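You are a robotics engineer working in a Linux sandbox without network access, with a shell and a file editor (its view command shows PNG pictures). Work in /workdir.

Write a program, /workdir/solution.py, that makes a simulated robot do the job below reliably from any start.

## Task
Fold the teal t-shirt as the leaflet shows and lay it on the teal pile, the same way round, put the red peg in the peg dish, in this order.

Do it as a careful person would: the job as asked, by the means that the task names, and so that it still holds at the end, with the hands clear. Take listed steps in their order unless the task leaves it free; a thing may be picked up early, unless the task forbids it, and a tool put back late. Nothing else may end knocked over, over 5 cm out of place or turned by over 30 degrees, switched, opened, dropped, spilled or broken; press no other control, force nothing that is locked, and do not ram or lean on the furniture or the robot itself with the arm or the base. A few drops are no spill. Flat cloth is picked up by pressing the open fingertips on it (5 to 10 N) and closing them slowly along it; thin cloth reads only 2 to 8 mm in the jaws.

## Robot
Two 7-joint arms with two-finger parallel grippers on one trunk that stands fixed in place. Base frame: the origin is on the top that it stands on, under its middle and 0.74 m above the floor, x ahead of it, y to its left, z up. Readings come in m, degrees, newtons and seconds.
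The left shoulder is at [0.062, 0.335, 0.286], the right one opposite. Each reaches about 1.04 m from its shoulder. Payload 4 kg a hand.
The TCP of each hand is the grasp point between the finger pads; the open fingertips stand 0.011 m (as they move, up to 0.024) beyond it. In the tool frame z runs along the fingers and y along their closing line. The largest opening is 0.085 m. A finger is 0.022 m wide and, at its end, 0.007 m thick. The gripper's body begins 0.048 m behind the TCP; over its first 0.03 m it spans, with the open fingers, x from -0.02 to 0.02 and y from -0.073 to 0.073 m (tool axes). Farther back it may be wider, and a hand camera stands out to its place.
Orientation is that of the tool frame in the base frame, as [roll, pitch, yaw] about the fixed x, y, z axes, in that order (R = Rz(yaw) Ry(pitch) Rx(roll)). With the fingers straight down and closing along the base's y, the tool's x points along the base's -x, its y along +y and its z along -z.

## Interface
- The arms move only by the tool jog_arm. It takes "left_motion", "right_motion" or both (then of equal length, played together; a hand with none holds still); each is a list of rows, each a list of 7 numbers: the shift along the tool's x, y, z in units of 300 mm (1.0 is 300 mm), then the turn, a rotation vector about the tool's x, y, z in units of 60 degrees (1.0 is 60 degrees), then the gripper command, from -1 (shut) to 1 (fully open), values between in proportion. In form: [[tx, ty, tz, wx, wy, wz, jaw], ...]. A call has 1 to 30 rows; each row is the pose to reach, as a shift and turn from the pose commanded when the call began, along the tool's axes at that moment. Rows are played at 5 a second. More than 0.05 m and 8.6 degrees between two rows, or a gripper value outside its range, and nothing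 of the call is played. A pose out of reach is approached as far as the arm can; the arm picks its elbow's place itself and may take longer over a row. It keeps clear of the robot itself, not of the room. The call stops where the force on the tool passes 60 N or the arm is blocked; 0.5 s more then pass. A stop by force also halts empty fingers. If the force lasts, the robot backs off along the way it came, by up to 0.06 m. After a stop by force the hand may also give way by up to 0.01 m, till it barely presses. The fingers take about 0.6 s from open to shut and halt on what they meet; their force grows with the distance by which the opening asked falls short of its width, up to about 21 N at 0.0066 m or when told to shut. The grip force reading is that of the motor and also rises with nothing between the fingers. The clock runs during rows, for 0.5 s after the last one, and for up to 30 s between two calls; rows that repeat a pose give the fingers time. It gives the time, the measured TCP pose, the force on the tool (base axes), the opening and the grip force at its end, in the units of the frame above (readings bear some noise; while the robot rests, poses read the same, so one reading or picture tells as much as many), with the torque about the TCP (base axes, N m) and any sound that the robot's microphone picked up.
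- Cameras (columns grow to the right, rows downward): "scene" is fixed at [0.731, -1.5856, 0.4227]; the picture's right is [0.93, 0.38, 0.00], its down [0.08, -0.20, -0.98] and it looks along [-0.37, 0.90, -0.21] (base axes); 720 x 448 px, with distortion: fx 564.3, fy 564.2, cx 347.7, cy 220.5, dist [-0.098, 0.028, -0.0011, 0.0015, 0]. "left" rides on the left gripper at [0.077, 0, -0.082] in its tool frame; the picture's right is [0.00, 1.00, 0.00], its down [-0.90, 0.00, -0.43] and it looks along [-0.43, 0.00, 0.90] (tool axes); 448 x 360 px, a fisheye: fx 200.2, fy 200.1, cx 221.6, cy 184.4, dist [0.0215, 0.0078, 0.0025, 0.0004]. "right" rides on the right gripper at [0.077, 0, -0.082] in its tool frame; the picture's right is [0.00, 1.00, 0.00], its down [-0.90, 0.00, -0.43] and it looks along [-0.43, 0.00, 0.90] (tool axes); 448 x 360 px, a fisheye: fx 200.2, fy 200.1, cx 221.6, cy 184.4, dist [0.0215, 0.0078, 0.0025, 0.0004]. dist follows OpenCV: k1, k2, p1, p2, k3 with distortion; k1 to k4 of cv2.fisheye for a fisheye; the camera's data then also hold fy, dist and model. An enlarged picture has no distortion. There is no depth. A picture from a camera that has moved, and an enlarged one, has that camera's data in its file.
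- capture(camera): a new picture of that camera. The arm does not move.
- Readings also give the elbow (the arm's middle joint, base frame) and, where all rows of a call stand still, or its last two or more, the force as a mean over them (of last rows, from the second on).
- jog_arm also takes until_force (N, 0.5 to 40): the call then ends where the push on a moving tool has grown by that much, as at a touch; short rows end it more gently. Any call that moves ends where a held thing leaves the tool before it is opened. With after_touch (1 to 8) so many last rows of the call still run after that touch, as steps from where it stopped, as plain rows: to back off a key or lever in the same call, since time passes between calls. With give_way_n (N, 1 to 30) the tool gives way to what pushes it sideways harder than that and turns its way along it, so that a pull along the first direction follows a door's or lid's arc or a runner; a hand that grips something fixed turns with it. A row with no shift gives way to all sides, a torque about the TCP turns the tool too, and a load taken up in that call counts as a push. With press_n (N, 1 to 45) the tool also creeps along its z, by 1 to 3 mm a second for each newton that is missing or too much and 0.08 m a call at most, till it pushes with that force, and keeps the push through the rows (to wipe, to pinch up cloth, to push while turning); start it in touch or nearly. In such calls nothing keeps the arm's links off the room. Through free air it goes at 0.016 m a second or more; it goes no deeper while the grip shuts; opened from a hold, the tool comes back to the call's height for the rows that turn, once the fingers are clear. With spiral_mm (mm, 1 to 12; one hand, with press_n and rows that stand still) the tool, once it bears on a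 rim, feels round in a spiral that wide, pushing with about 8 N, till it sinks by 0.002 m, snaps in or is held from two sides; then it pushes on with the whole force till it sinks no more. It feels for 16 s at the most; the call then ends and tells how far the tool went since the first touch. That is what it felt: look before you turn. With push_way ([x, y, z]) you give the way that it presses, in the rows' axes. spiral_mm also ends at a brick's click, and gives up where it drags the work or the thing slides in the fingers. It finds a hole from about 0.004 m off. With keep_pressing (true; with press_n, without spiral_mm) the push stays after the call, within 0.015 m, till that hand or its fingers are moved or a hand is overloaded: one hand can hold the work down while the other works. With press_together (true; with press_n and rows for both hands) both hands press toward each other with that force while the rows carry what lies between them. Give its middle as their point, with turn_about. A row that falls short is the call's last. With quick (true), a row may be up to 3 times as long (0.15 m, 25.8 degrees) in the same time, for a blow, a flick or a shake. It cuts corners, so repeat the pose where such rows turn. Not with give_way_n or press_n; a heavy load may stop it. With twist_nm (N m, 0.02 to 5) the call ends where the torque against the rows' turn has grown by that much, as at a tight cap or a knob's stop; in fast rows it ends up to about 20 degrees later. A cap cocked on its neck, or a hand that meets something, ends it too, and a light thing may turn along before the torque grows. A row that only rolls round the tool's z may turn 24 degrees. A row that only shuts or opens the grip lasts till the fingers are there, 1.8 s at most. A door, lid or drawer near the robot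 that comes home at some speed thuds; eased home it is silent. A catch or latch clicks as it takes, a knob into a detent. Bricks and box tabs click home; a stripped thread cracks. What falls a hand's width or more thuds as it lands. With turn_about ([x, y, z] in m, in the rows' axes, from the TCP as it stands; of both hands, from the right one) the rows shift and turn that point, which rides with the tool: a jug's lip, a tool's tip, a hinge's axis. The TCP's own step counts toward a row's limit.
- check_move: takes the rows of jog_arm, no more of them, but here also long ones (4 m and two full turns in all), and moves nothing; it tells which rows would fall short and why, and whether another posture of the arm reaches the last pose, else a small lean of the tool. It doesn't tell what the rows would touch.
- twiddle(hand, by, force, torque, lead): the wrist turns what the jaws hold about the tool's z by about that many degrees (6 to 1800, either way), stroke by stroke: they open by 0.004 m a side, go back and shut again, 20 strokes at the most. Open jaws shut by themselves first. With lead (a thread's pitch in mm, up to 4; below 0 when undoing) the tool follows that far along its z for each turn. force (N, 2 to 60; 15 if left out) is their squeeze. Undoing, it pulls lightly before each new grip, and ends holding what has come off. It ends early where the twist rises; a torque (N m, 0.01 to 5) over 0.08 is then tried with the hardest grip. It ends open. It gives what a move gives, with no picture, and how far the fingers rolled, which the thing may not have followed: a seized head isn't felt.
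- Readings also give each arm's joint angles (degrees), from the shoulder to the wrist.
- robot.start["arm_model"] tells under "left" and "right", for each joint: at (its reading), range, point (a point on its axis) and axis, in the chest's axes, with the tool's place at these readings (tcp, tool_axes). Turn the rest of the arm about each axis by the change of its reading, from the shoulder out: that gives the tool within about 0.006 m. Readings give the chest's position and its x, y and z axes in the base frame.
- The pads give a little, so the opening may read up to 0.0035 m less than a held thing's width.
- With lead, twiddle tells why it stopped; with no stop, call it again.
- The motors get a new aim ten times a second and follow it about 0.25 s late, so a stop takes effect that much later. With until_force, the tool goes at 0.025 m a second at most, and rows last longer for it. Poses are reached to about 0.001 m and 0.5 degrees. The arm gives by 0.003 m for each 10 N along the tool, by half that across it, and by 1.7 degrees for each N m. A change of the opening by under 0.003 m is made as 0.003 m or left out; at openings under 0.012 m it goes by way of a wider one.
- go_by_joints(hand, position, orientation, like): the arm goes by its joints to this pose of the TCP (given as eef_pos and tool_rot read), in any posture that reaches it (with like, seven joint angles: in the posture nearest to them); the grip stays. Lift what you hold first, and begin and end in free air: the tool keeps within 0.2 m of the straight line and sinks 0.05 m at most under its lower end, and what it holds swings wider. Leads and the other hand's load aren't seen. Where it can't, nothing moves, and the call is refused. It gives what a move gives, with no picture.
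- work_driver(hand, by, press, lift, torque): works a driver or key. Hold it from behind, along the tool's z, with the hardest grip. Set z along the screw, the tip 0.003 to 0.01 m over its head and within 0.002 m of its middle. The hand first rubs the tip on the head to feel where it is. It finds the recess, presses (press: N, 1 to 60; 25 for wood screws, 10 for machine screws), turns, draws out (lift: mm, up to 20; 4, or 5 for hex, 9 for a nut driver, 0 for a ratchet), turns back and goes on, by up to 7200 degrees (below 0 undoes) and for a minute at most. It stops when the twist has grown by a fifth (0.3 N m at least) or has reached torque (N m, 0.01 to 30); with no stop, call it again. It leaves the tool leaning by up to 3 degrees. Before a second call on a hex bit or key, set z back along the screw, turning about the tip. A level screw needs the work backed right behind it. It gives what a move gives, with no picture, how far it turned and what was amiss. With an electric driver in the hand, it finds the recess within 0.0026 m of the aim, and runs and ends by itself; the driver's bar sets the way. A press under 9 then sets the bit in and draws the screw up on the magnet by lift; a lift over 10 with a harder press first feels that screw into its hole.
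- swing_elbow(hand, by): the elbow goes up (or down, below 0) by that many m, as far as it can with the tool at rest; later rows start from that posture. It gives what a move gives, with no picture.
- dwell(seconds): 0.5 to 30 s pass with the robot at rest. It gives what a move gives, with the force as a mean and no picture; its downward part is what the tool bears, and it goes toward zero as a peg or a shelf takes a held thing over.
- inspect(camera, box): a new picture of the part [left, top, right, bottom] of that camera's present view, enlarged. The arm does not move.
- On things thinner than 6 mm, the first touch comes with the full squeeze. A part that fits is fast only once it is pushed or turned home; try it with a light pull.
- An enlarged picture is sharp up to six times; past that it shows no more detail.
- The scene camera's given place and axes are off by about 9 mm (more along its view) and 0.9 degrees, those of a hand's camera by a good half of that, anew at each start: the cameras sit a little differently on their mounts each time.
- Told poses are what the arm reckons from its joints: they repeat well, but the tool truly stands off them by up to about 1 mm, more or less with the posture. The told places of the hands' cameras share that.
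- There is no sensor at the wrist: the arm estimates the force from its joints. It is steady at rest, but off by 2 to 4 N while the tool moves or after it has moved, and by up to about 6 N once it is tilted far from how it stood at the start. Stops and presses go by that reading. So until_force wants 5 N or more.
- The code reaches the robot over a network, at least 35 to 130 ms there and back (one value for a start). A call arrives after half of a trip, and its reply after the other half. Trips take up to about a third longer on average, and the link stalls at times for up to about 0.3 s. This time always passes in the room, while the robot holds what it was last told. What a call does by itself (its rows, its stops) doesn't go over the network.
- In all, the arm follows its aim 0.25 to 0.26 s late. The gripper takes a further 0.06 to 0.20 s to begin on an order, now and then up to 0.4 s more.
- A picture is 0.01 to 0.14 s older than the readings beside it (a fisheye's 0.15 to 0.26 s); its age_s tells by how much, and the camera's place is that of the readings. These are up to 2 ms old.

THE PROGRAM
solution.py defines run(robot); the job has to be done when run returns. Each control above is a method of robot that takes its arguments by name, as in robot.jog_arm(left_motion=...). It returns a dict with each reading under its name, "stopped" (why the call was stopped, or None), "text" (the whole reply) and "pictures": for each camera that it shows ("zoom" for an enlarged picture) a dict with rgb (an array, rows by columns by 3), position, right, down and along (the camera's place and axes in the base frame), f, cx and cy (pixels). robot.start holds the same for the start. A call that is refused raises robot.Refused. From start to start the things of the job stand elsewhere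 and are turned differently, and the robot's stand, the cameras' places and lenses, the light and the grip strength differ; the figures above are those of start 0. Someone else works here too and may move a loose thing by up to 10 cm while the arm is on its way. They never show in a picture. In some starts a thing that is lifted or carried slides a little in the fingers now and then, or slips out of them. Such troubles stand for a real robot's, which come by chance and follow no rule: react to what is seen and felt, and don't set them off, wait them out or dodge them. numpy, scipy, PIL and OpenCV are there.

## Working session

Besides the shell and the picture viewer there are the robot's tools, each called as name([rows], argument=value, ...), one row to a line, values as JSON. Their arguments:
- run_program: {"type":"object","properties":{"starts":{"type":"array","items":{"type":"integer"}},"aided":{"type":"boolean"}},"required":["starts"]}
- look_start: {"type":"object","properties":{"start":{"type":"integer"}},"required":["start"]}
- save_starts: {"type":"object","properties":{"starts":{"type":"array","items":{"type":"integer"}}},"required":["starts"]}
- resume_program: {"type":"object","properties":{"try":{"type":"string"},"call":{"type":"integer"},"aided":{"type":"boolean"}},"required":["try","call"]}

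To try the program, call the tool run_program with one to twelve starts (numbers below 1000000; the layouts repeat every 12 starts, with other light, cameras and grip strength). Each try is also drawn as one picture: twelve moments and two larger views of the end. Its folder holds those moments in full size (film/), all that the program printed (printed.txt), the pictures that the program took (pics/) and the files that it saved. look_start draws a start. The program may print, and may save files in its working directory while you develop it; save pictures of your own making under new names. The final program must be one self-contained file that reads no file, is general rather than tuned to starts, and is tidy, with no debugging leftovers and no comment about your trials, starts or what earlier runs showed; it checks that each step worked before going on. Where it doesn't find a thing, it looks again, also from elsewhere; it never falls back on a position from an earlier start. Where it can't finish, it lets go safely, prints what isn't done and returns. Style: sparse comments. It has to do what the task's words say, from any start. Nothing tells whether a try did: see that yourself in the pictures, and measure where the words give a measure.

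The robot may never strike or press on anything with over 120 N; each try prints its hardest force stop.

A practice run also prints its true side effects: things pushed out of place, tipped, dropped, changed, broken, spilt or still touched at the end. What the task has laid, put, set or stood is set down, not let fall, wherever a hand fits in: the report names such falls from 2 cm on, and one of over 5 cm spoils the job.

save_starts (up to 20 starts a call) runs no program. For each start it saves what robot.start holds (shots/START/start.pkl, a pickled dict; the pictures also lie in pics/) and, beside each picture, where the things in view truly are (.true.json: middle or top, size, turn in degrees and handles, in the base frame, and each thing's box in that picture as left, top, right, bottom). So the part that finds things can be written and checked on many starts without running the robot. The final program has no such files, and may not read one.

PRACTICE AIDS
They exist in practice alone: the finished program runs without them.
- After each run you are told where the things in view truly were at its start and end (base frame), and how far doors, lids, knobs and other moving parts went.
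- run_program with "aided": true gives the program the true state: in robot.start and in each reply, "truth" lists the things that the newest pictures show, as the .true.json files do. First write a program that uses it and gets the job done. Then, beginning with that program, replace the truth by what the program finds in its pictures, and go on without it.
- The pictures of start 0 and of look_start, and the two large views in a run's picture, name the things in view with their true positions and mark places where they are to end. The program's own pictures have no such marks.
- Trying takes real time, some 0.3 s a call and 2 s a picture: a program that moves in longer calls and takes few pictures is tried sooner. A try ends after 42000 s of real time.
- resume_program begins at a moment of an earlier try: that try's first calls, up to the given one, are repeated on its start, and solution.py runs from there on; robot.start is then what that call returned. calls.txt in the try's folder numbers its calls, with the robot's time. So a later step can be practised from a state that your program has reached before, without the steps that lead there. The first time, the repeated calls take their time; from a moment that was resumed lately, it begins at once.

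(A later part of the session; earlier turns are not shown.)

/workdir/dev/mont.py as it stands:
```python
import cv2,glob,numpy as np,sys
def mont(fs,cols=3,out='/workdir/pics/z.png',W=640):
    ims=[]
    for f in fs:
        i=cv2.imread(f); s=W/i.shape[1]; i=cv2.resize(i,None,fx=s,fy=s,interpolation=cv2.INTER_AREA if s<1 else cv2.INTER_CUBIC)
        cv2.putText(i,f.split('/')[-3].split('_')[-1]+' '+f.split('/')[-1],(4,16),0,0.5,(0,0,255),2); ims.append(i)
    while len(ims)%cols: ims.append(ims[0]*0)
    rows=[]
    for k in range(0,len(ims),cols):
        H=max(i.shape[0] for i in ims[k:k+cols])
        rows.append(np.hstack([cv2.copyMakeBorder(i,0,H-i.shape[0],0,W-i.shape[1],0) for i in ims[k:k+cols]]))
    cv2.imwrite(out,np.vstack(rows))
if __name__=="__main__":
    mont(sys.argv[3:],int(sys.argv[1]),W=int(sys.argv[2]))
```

View /workdir/pics/z.png

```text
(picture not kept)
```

```bash
cd /workdir; cat > dev/pick.py <<'E'
import sys,glob
# pick.py RUN kind index starts...
run,kind=sys.argv[1:3]; idx=[int(i) for i in sys.argv[3].split(',')]
for k in (sys.argv[4:] or range(12)):
    F=sorted(glob.glob(f'/workdir/runs/{run}_start{k}/pics/*_{kind}.png'))
    for i in idx:
        if -len(F)<=i<len(F): print(F[i])
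E
sed -i "s#cv2.putText(i,f.split('/')\[-1\]#cv2.putText(i,f.split('/')[-3].split('_')[-1]+' '+f.split('/')[-1]#" dev/mont.py
python3 dev/mont.py 4 400 $(python3 dev/pick.py 009 zoom 3); cp pics/z.png pics/a.png; python3 dev/mont.py 4 400 $(python3 dev/pick.py 009 zoom 8)
```

```text
(no output)
```

View /workdir/pics/a.png

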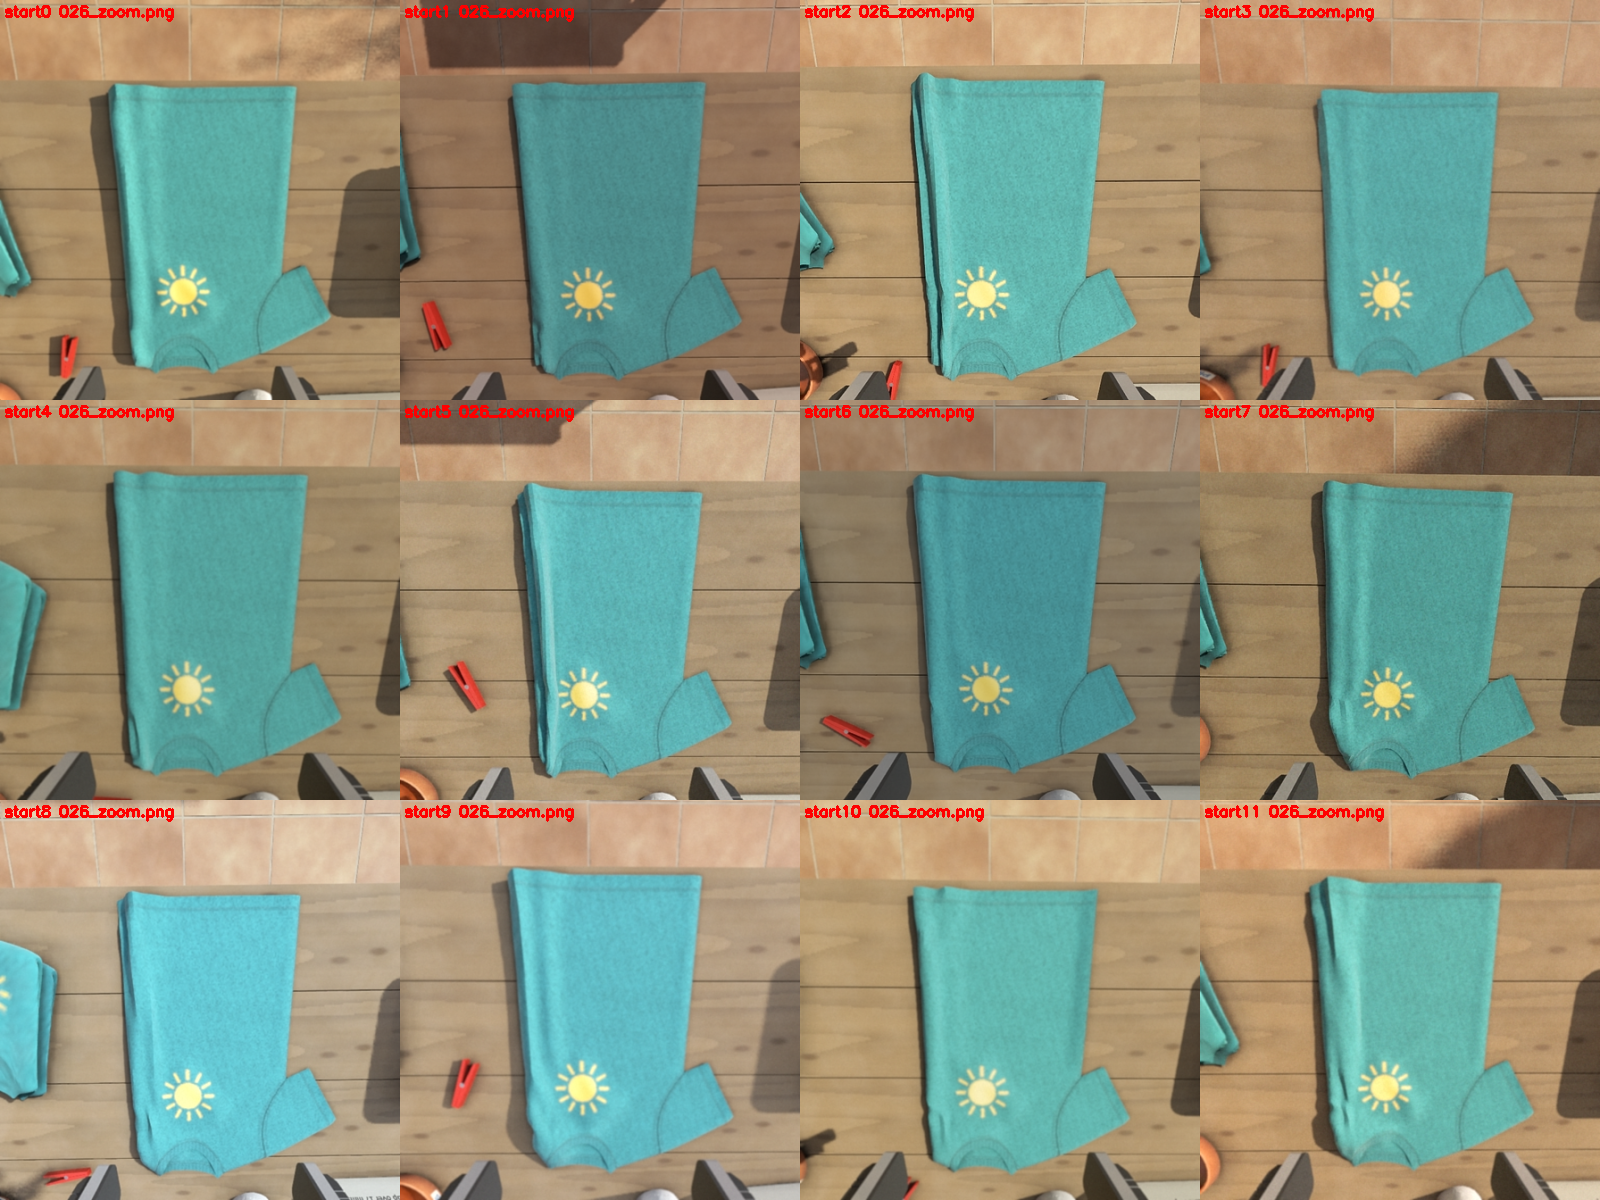

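View /workdir/pics/z.png

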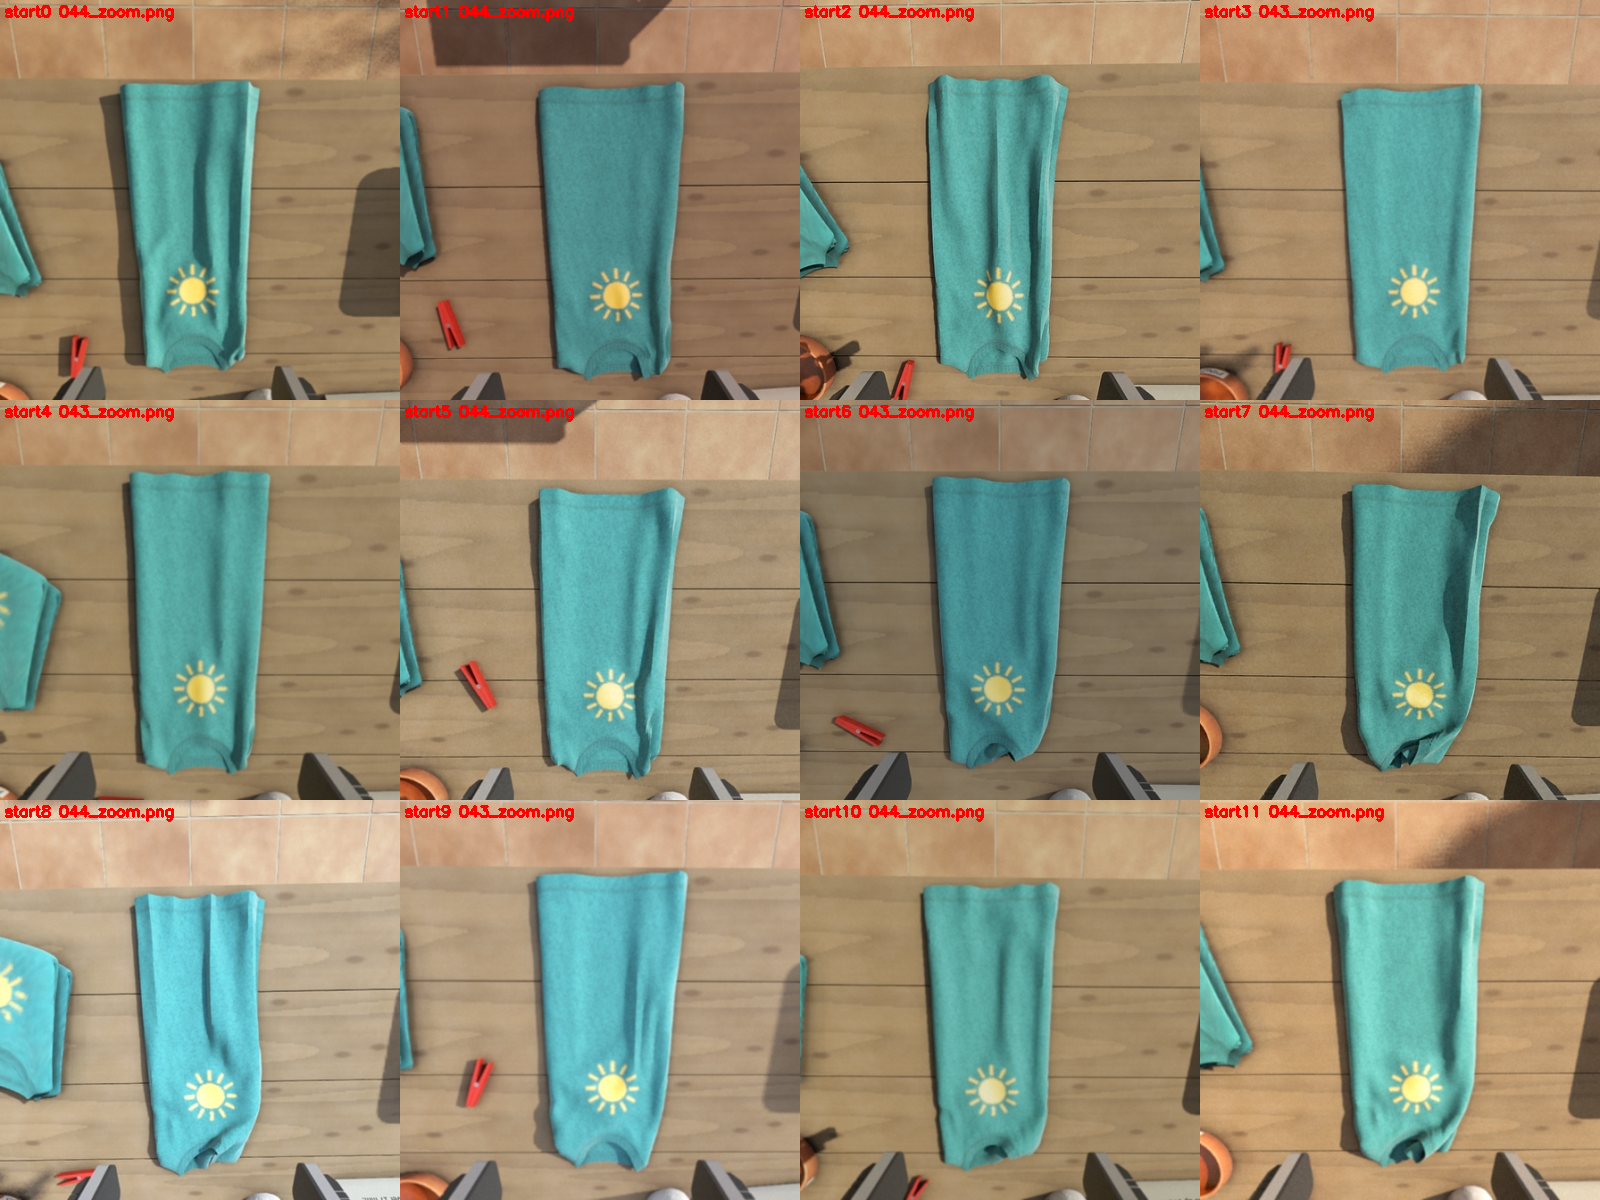

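```bash
cd /workdir; python3 dev/mont.py 3 600 $(python3 dev/pick.py 009 zoom 0,1,2,4,5,6,7,9,10,11,12,13,14,15,17 3)
```

```text
(no output)
```

View /workdir/pics/z.png

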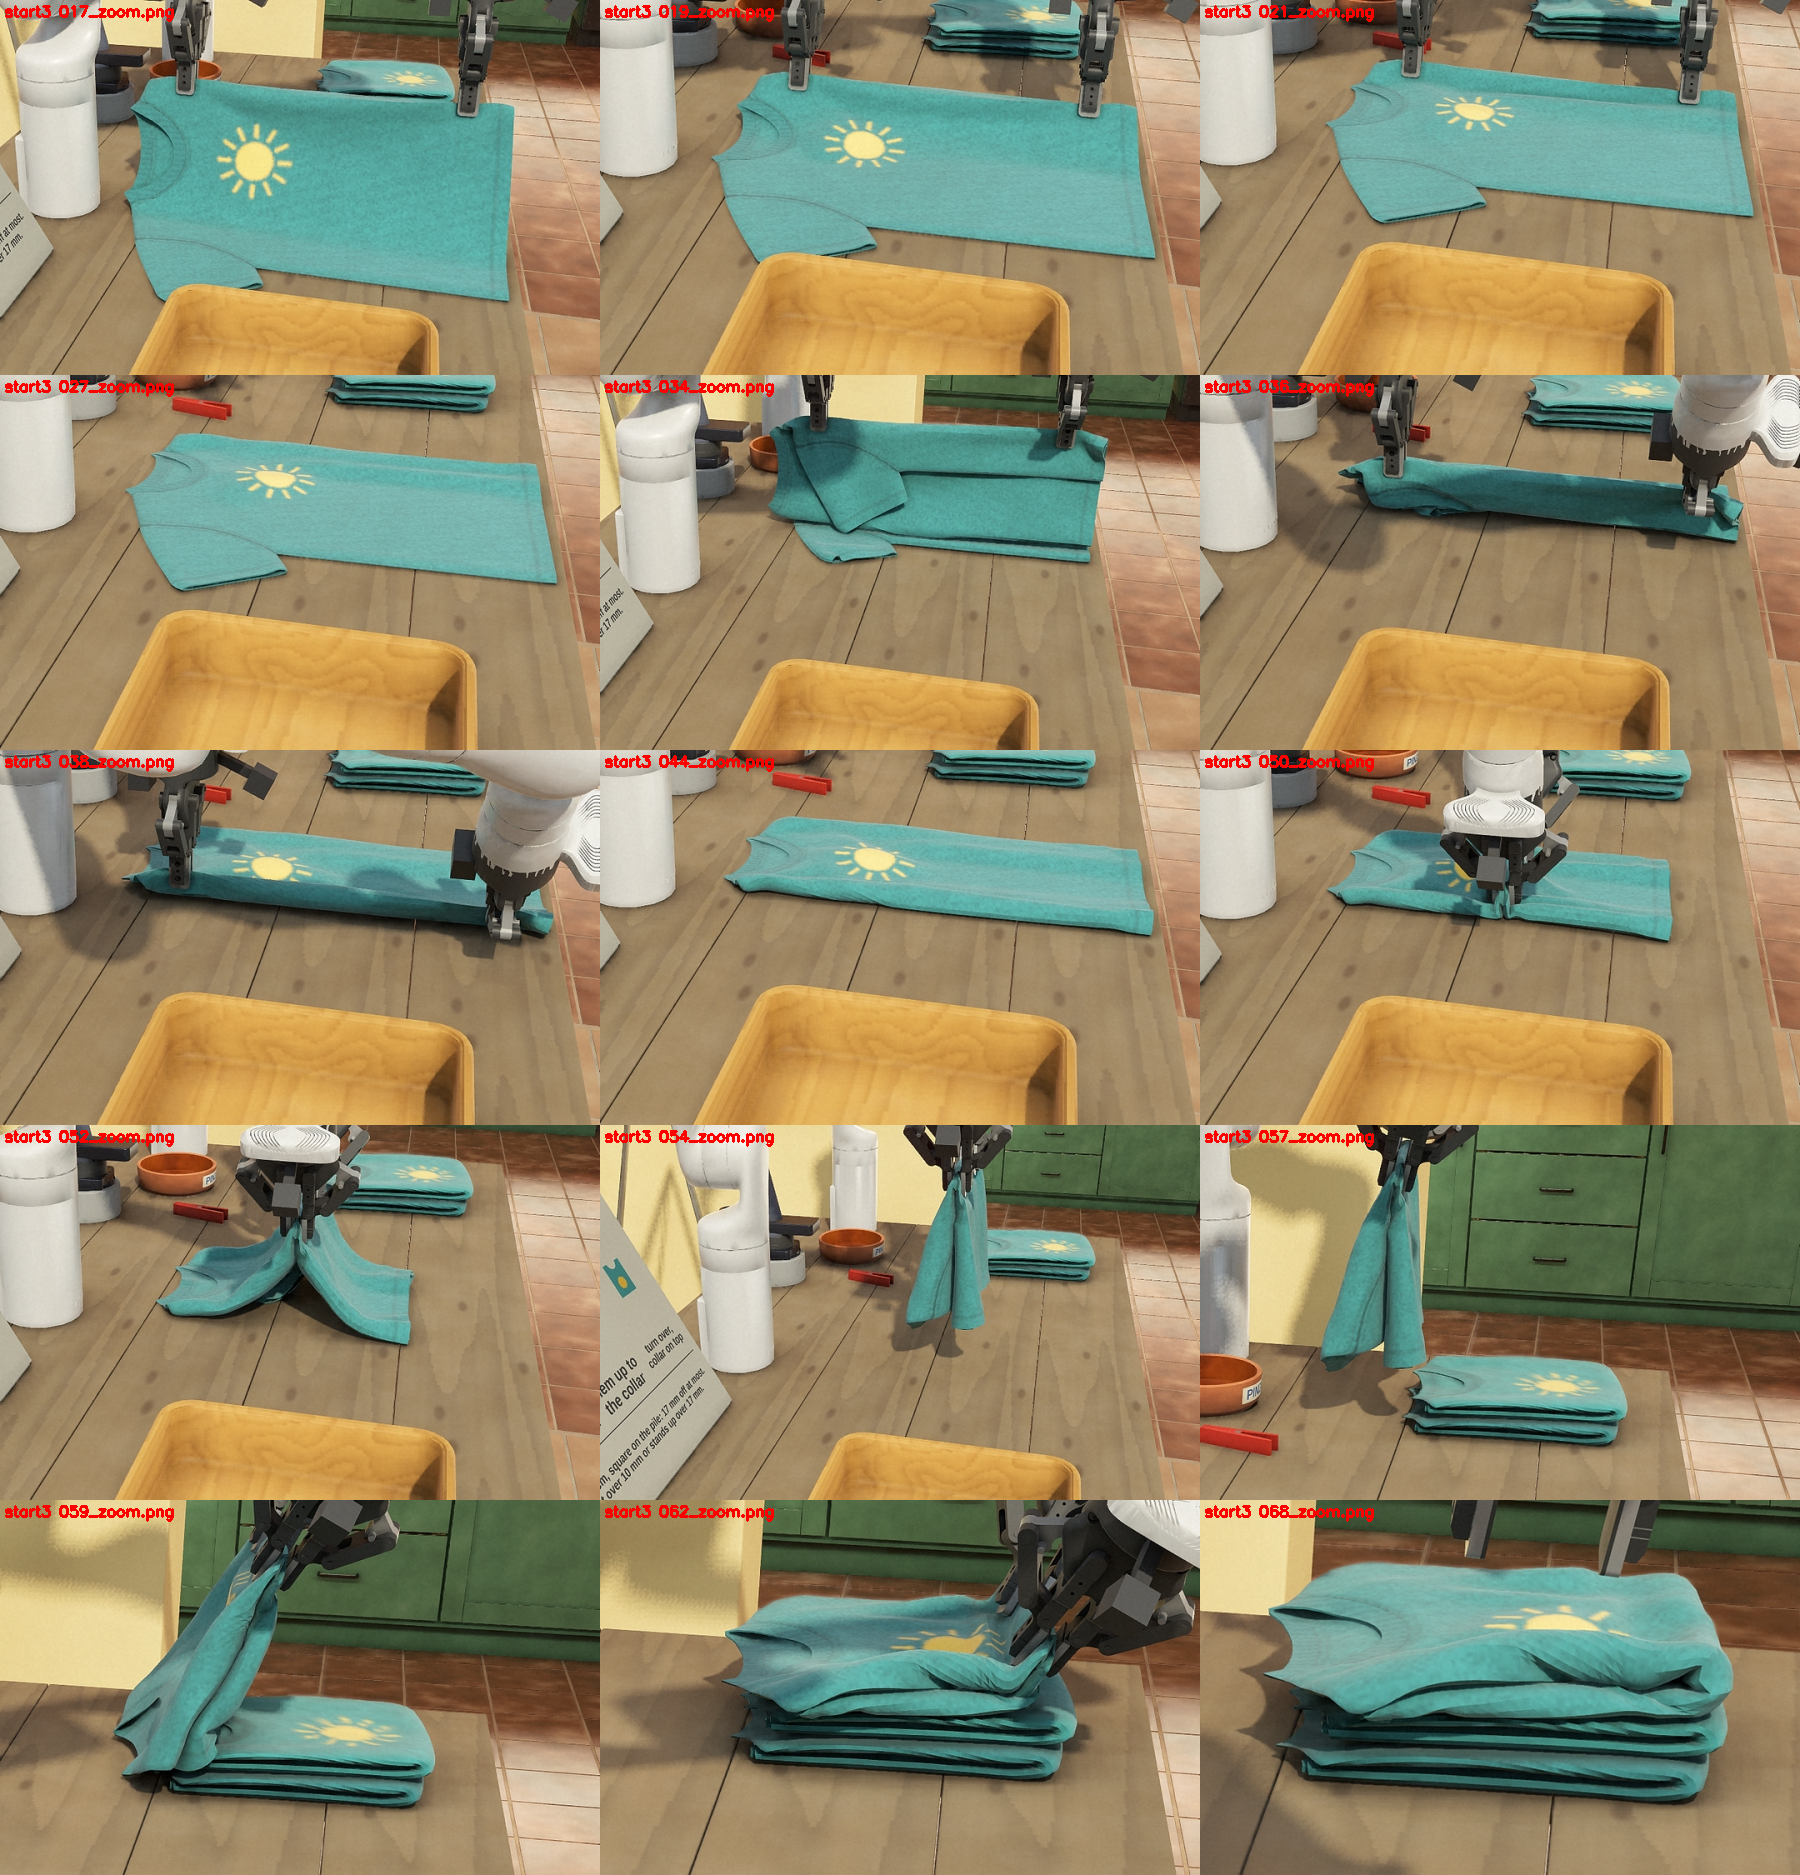

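```bash
cd /workdir; for k in 0 1 2 3 4 5 6 7 8 9 10 11; do echo "== $k"; grep -E "^\[?\{'name'" runs/009_start$k/log.txt | python3 -c "
import sys
for l in sys.stdin:
    d=eval(l); d=d[0] if isinstance(d,list) else d
    print('  top',d['top_z'],'c',d['centre'],'own',d['own_corners'],'neck',d['neck'],[k for k in d if k not in('name','centre','corners','top_z','own_corners','lies_open','neck','box')])
"; done; python3 dev/mont.py 3 600 $(python3 dev/pick.py 009 zoom 13,14,17 2 6 7 10 11)
```

```text
== 0
  top 0.021 c [0.358, -0.222, 0.004] own [[0.59, -0.358, 0.002], [0.586, -0.154, 0.002], [0.25, -0.241, 0.001], [0.244, -0.447, 0.002]] neck [0.156, -0.195, 0.002] []
  top 0.023 c [0.358, -0.193, 0.007] own [[0.589, -0.229, 0.002], [0.585, -0.16, 0.002], [0.247, -0.25, 0.001], [0.25, -0.153, 0.005]] neck [0.159, -0.195, 0.002] []
  top 0.095 c [0.366, 0.162, 0.064] own [[0.314, 0.063, 0.039], [0.328, 0.129, 0.043], [0.273, 0.154, 0.032], [0.286, 0.151, 0.05]] neck [0.285, 0.165, 0.052] []
== 1
  top 0.023 c [0.353, -0.224, 0.004] own [[0.586, -0.36, 0.002], [0.579, -0.166, 0.002], [0.237, -0.238, 0.007], [0.239, -0.447, 0.003]] neck [0.154, -0.195, 0.002] []
  top 0.027 c [0.35, -0.213, 0.006] own [[0.581, -0.248, 0.002], [0.575, -0.169, 0.002], [0.232, -0.248, 0.002], [0.23, -0.17, 0.005]] neck [0.153, -0.224, 0.002] []
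  top 0.093 c [0.427, 0.159, 0.062] own [[0.406, 0.113, 0.043], [0.386, 0.133, 0.043], [0.325, 0.194, 0.01], [0.352, 0.14, 0.049]] neck [0.342, 0.19, 0.074] []
== 2
  top 0.027 c [0.35, -0.217, 0.005] own [[0.579, -0.356, 0.002], [0.577, -0.158, 0.002], [0.239, -0.234, 0.001], [0.233, -0.437, 0.002]] neck [0.152, -0.184, 0.002] []
  top 0.03 c [0.35, -0.19, 0.007] own [[0.579, -0.228, 0.002], [0.574, -0.158, 0.002], [0.236, -0.226, 0.001], [0.23, -0.153, 0.005]] neck [0.151, -0.199, 0.003] []
  top 0.085 c [0.4, 0.166, 0.052] own [[0.342, 0.056, 0.036], [0.29, 0.188, 0.044], [0.35, 0.141, 0.047], [0.342, 0.176, 0.051]] neck [0.299, 0.117, 0.026] []
== 3
  top 0.022 c [0.356, -0.222, 0.004] own [[0.589, -0.357, 0.002], [0.583, -0.157, 0.001], [0.248, -0.237, 0.002], [0.244, -0.447, 0.002]] neck [0.155, -0.195, 0.002] []
  top 0.022 c [0.358, -0.216, 0.006] own [[0.588, -0.252, 0.002], [0.584, -0.17, 0.001], [0.248, -0.25, 0.001], [0.247, -0.172, 0.005]] neck [0.16, -0.226, 0.002] []
  top 0.083 c [0.433, 0.195, 0.053] own [[0.345, 0.117, 0.046], [0.333, 0.247, 0.054], [0.382, 0.181, 0.047], [0.368, 0.204, 0.05]] neck [0.317, 0.184, 0.043] []
== 4
  top 0.024 c [0.354, -0.223, 0.004] own [[0.587, -0.36, 0.002], [0.58, -0.167, 0.002], [0.241, -0.237, 0.001], [0.24, -0.447, 0.003]] neck [0.154, -0.194, 0.002] []
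  top 0.026 c [0.354, -0.193, 0.007] own [[0.581, -0.222, 0.002], [0.579, -0.167, 0.002], [0.238, -0.235, 0.001], [0.234, -0.149, 0.005]] neck [0.157, -0.198, 0.002] []
  top 0.098 c [0.357, 0.133, 0.062] own [[0.34, 0.117, 0.043], [0.331, 0.151, 0.043], [0.295, 0.174, 0.043], [0.247, 0.12, 0.025]] neck [0.294, 0.203, 0.047] []
== 5
  top 0.031 c [0.355, -0.221, 0.005] own [[0.583, -0.36, 0.002], [0.58, -0.16, 0.002], [0.251, -0.239, 0.002], [0.236, -0.44, 0.002]] neck [0.155, -0.186, 0.002] []
  top 0.025 c [0.352, -0.209, 0.006] own [[0.58, -0.259, 0.002], [0.577, -0.163, 0.002], [0.245, -0.238, 0.001], [0.237, -0.168, 0.005]] neck [0.154, -0.213, 0.002] []
  top 0.103 c [0.378, 0.188, 0.062] own [[0.334, 0.138, 0.043], [0.319, 0.159, 0.044], [0.287, 0.241, 0.005], [0.279, 0.117, 0.008]] neck [0.303, 0.205, 0.043] []
== 6
  top 0.022 c [0.356, -0.22, 0.004] own [[0.584, -0.359, 0.002], [0.585, -0.153, 0.001], [0.267, -0.229, 0.001], [0.238, -0.441, 0.002]] neck [0.156, -0.188, 0.002] []
  top 0.042 c [0.359, -0.195, 0.008] own [[0.581, -0.228, 0.002], [0.583, -0.17, 0.002], [0.267, -0.232, 0.001], [0.293, -0.148, 0.005]] neck [0.173, -0.192, 0.003] []
  top 0.089 c [0.447, 0.158, 0.055] own [[0.4, 0.078, 0.054], [0.378, 0.201, 0.053], [0.389, 0.149, 0.043], [0.378, 0.174, 0.055]] neck [0.322, 0.159, 0.027] []
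== 7
  top 0.032 c [0.351, -0.221, 0.005] own [[0.577, -0.365, 0.002], [0.577, -0.165, 0.002], [0.249, -0.24, 0.002], [0.226, -0.439, 0.002]] neck [0.155, -0.182, 0.002] []
  top 0.038 c [0.355, -0.216, 0.009] own [[0.578, -0.279, 0.002], [0.579, -0.178, 0.002], [0.246, -0.26, 0.001], [0.295, -0.179, 0.005]] neck [0.178, -0.197, 0.014] []
  top 0.078 c [0.443, 0.146, 0.052] own [[0.398, 0.049, 0.026], [0.376, 0.213, 0.057], [0.374, 0.136, 0.043], [0.384, 0.131, 0.053]] neck [0.326, 0.126, 0.017] []
== 8
  top 0.024 c [0.355, -0.244, 0.005] own [[0.584, -0.381, 0.002], [0.581, -0.18, 0.002], [0.251, -0.266, 0.001], [0.241, -0.466, 0.002]] neck [0.156, -0.213, 0.002] []
  top 0.046 c [0.358, -0.219, 0.008] own [[0.584, -0.251, 0.002], [0.58, -0.18, 0.002], [0.249, -0.272, 0.001], [0.292, -0.179, 0.005]] neck [0.167, -0.224, 0.011] []
  top 0.096 c [0.378, 0.099, 0.057] own [[0.365, 0.122, 0.043], [0.343, 0.15, 0.049], [0.286, 0.151, 0.001], [0.286, 0.011, 0.005]] neck [0.292, 0.129, 0.023] []
== 9
  top 0.035 c [0.357, -0.221, 0.005] own [[0.587, -0.358, 0.002], [0.584, -0.158, 0.002], [0.268, -0.229, 0.001], [0.239, -0.442, 0.003]] neck [0.159, -0.187, 0.002] []
  top 0.027 c [0.36, -0.213, 0.008] own [[0.587, -0.256, 0.002], [0.584, -0.172, 0.001], [0.267, -0.237, 0.004], [0.302, -0.172, 0.005]] neck [0.163, -0.214, 0.002] []
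  top 0.098 c [0.419, 0.182, 0.064] own [[0.38, 0.135, 0.043], [0.373, 0.189, 0.043], [0.32, 0.219, 0.022], [0.434, 0.214, 0.071]] neck [0.324, 0.199, 0.062] []
== 10
  top 0.021 c [0.355, -0.221, 0.005] own [[0.586, -0.356, 0.009], [0.58, -0.164, 0.002], [0.251, -0.246, 0.001], [0.24, -0.442, 0.003]] neck [0.157, -0.192, 0.002] []
  top 0.043 c [0.357, -0.189, 0.008] own [[0.586, -0.225, 0.002], [0.58, -0.164, 0.002], [0.249, -0.25, 0.001], [0.274, -0.149, 0.005]] neck [0.164, -0.194, 0.007] []
  top 0.085 c [0.43, 0.197, 0.058] own [[0.329, 0.154, 0.045], [0.374, 0.263, 0.05], [0.383, 0.183, 0.048], [0.401, 0.24, 0.064]] neck [0.308, 0.223, 0.038] []
== 11
  top 0.033 c [0.354, -0.219, 0.005] own [[0.581, -0.357, 0.002], [0.579, -0.15, 0.002], [0.248, -0.239, 0.001], [0.242, -0.442, 0.002]] neck [0.158, -0.189, 0.002] []
  top 0.042 c [0.356, -0.213, 0.008] own [[0.582, -0.253, 0.002], [0.578, -0.151, 0.002], [0.247, -0.252, 0.001], [0.275, -0.172, 0.005]] neck [0.17, -0.209, 0.011] []
  top 0.085 c [0.437, 0.146, 0.052] own [[0.387, 0.068, 0.051], [0.354, 0.262, 0.002], [0.357, 0.16, 0.046], [0.374, 0.108, 0.043]] neck [0.317, 0.108, 0.031] []
```

View /workdir/pics/z.png

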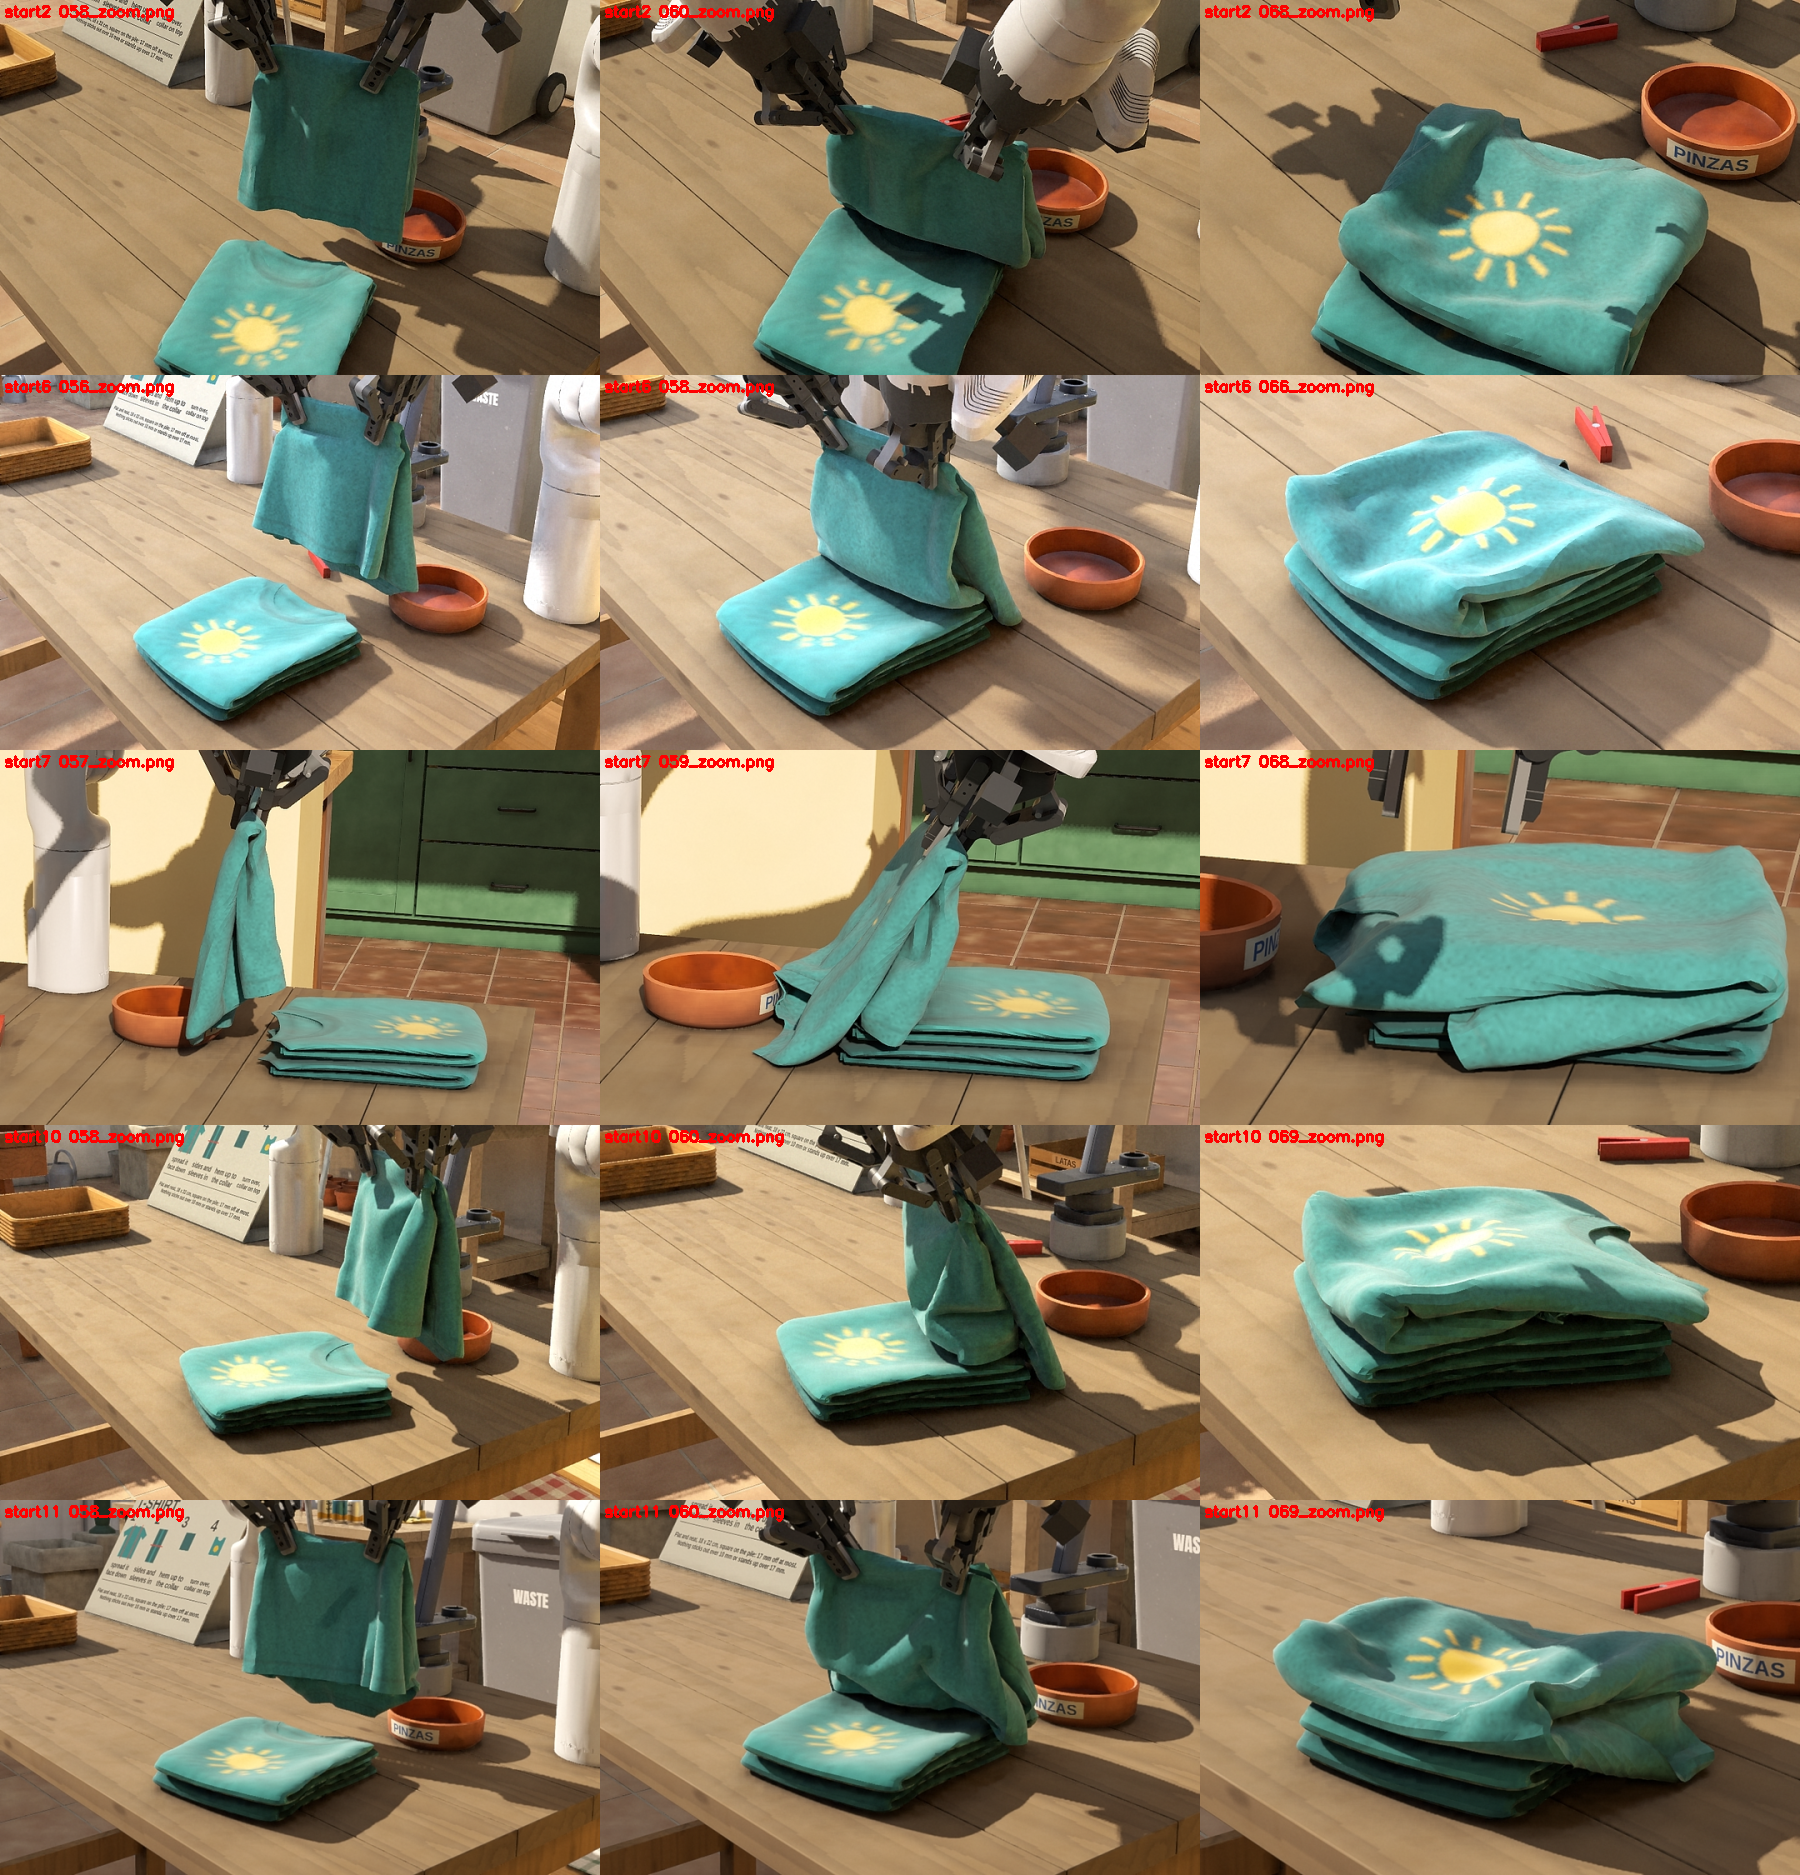

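```bash
cd /workdir; python3 dev/mont.py 3 640 $(python3 dev/pick.py 009 zoom 0,1,2,4,5,6,7,9,10 6) $(python3 dev/pick.py 009 zoom 11,12,15 6)
```

```text
(no output)
```

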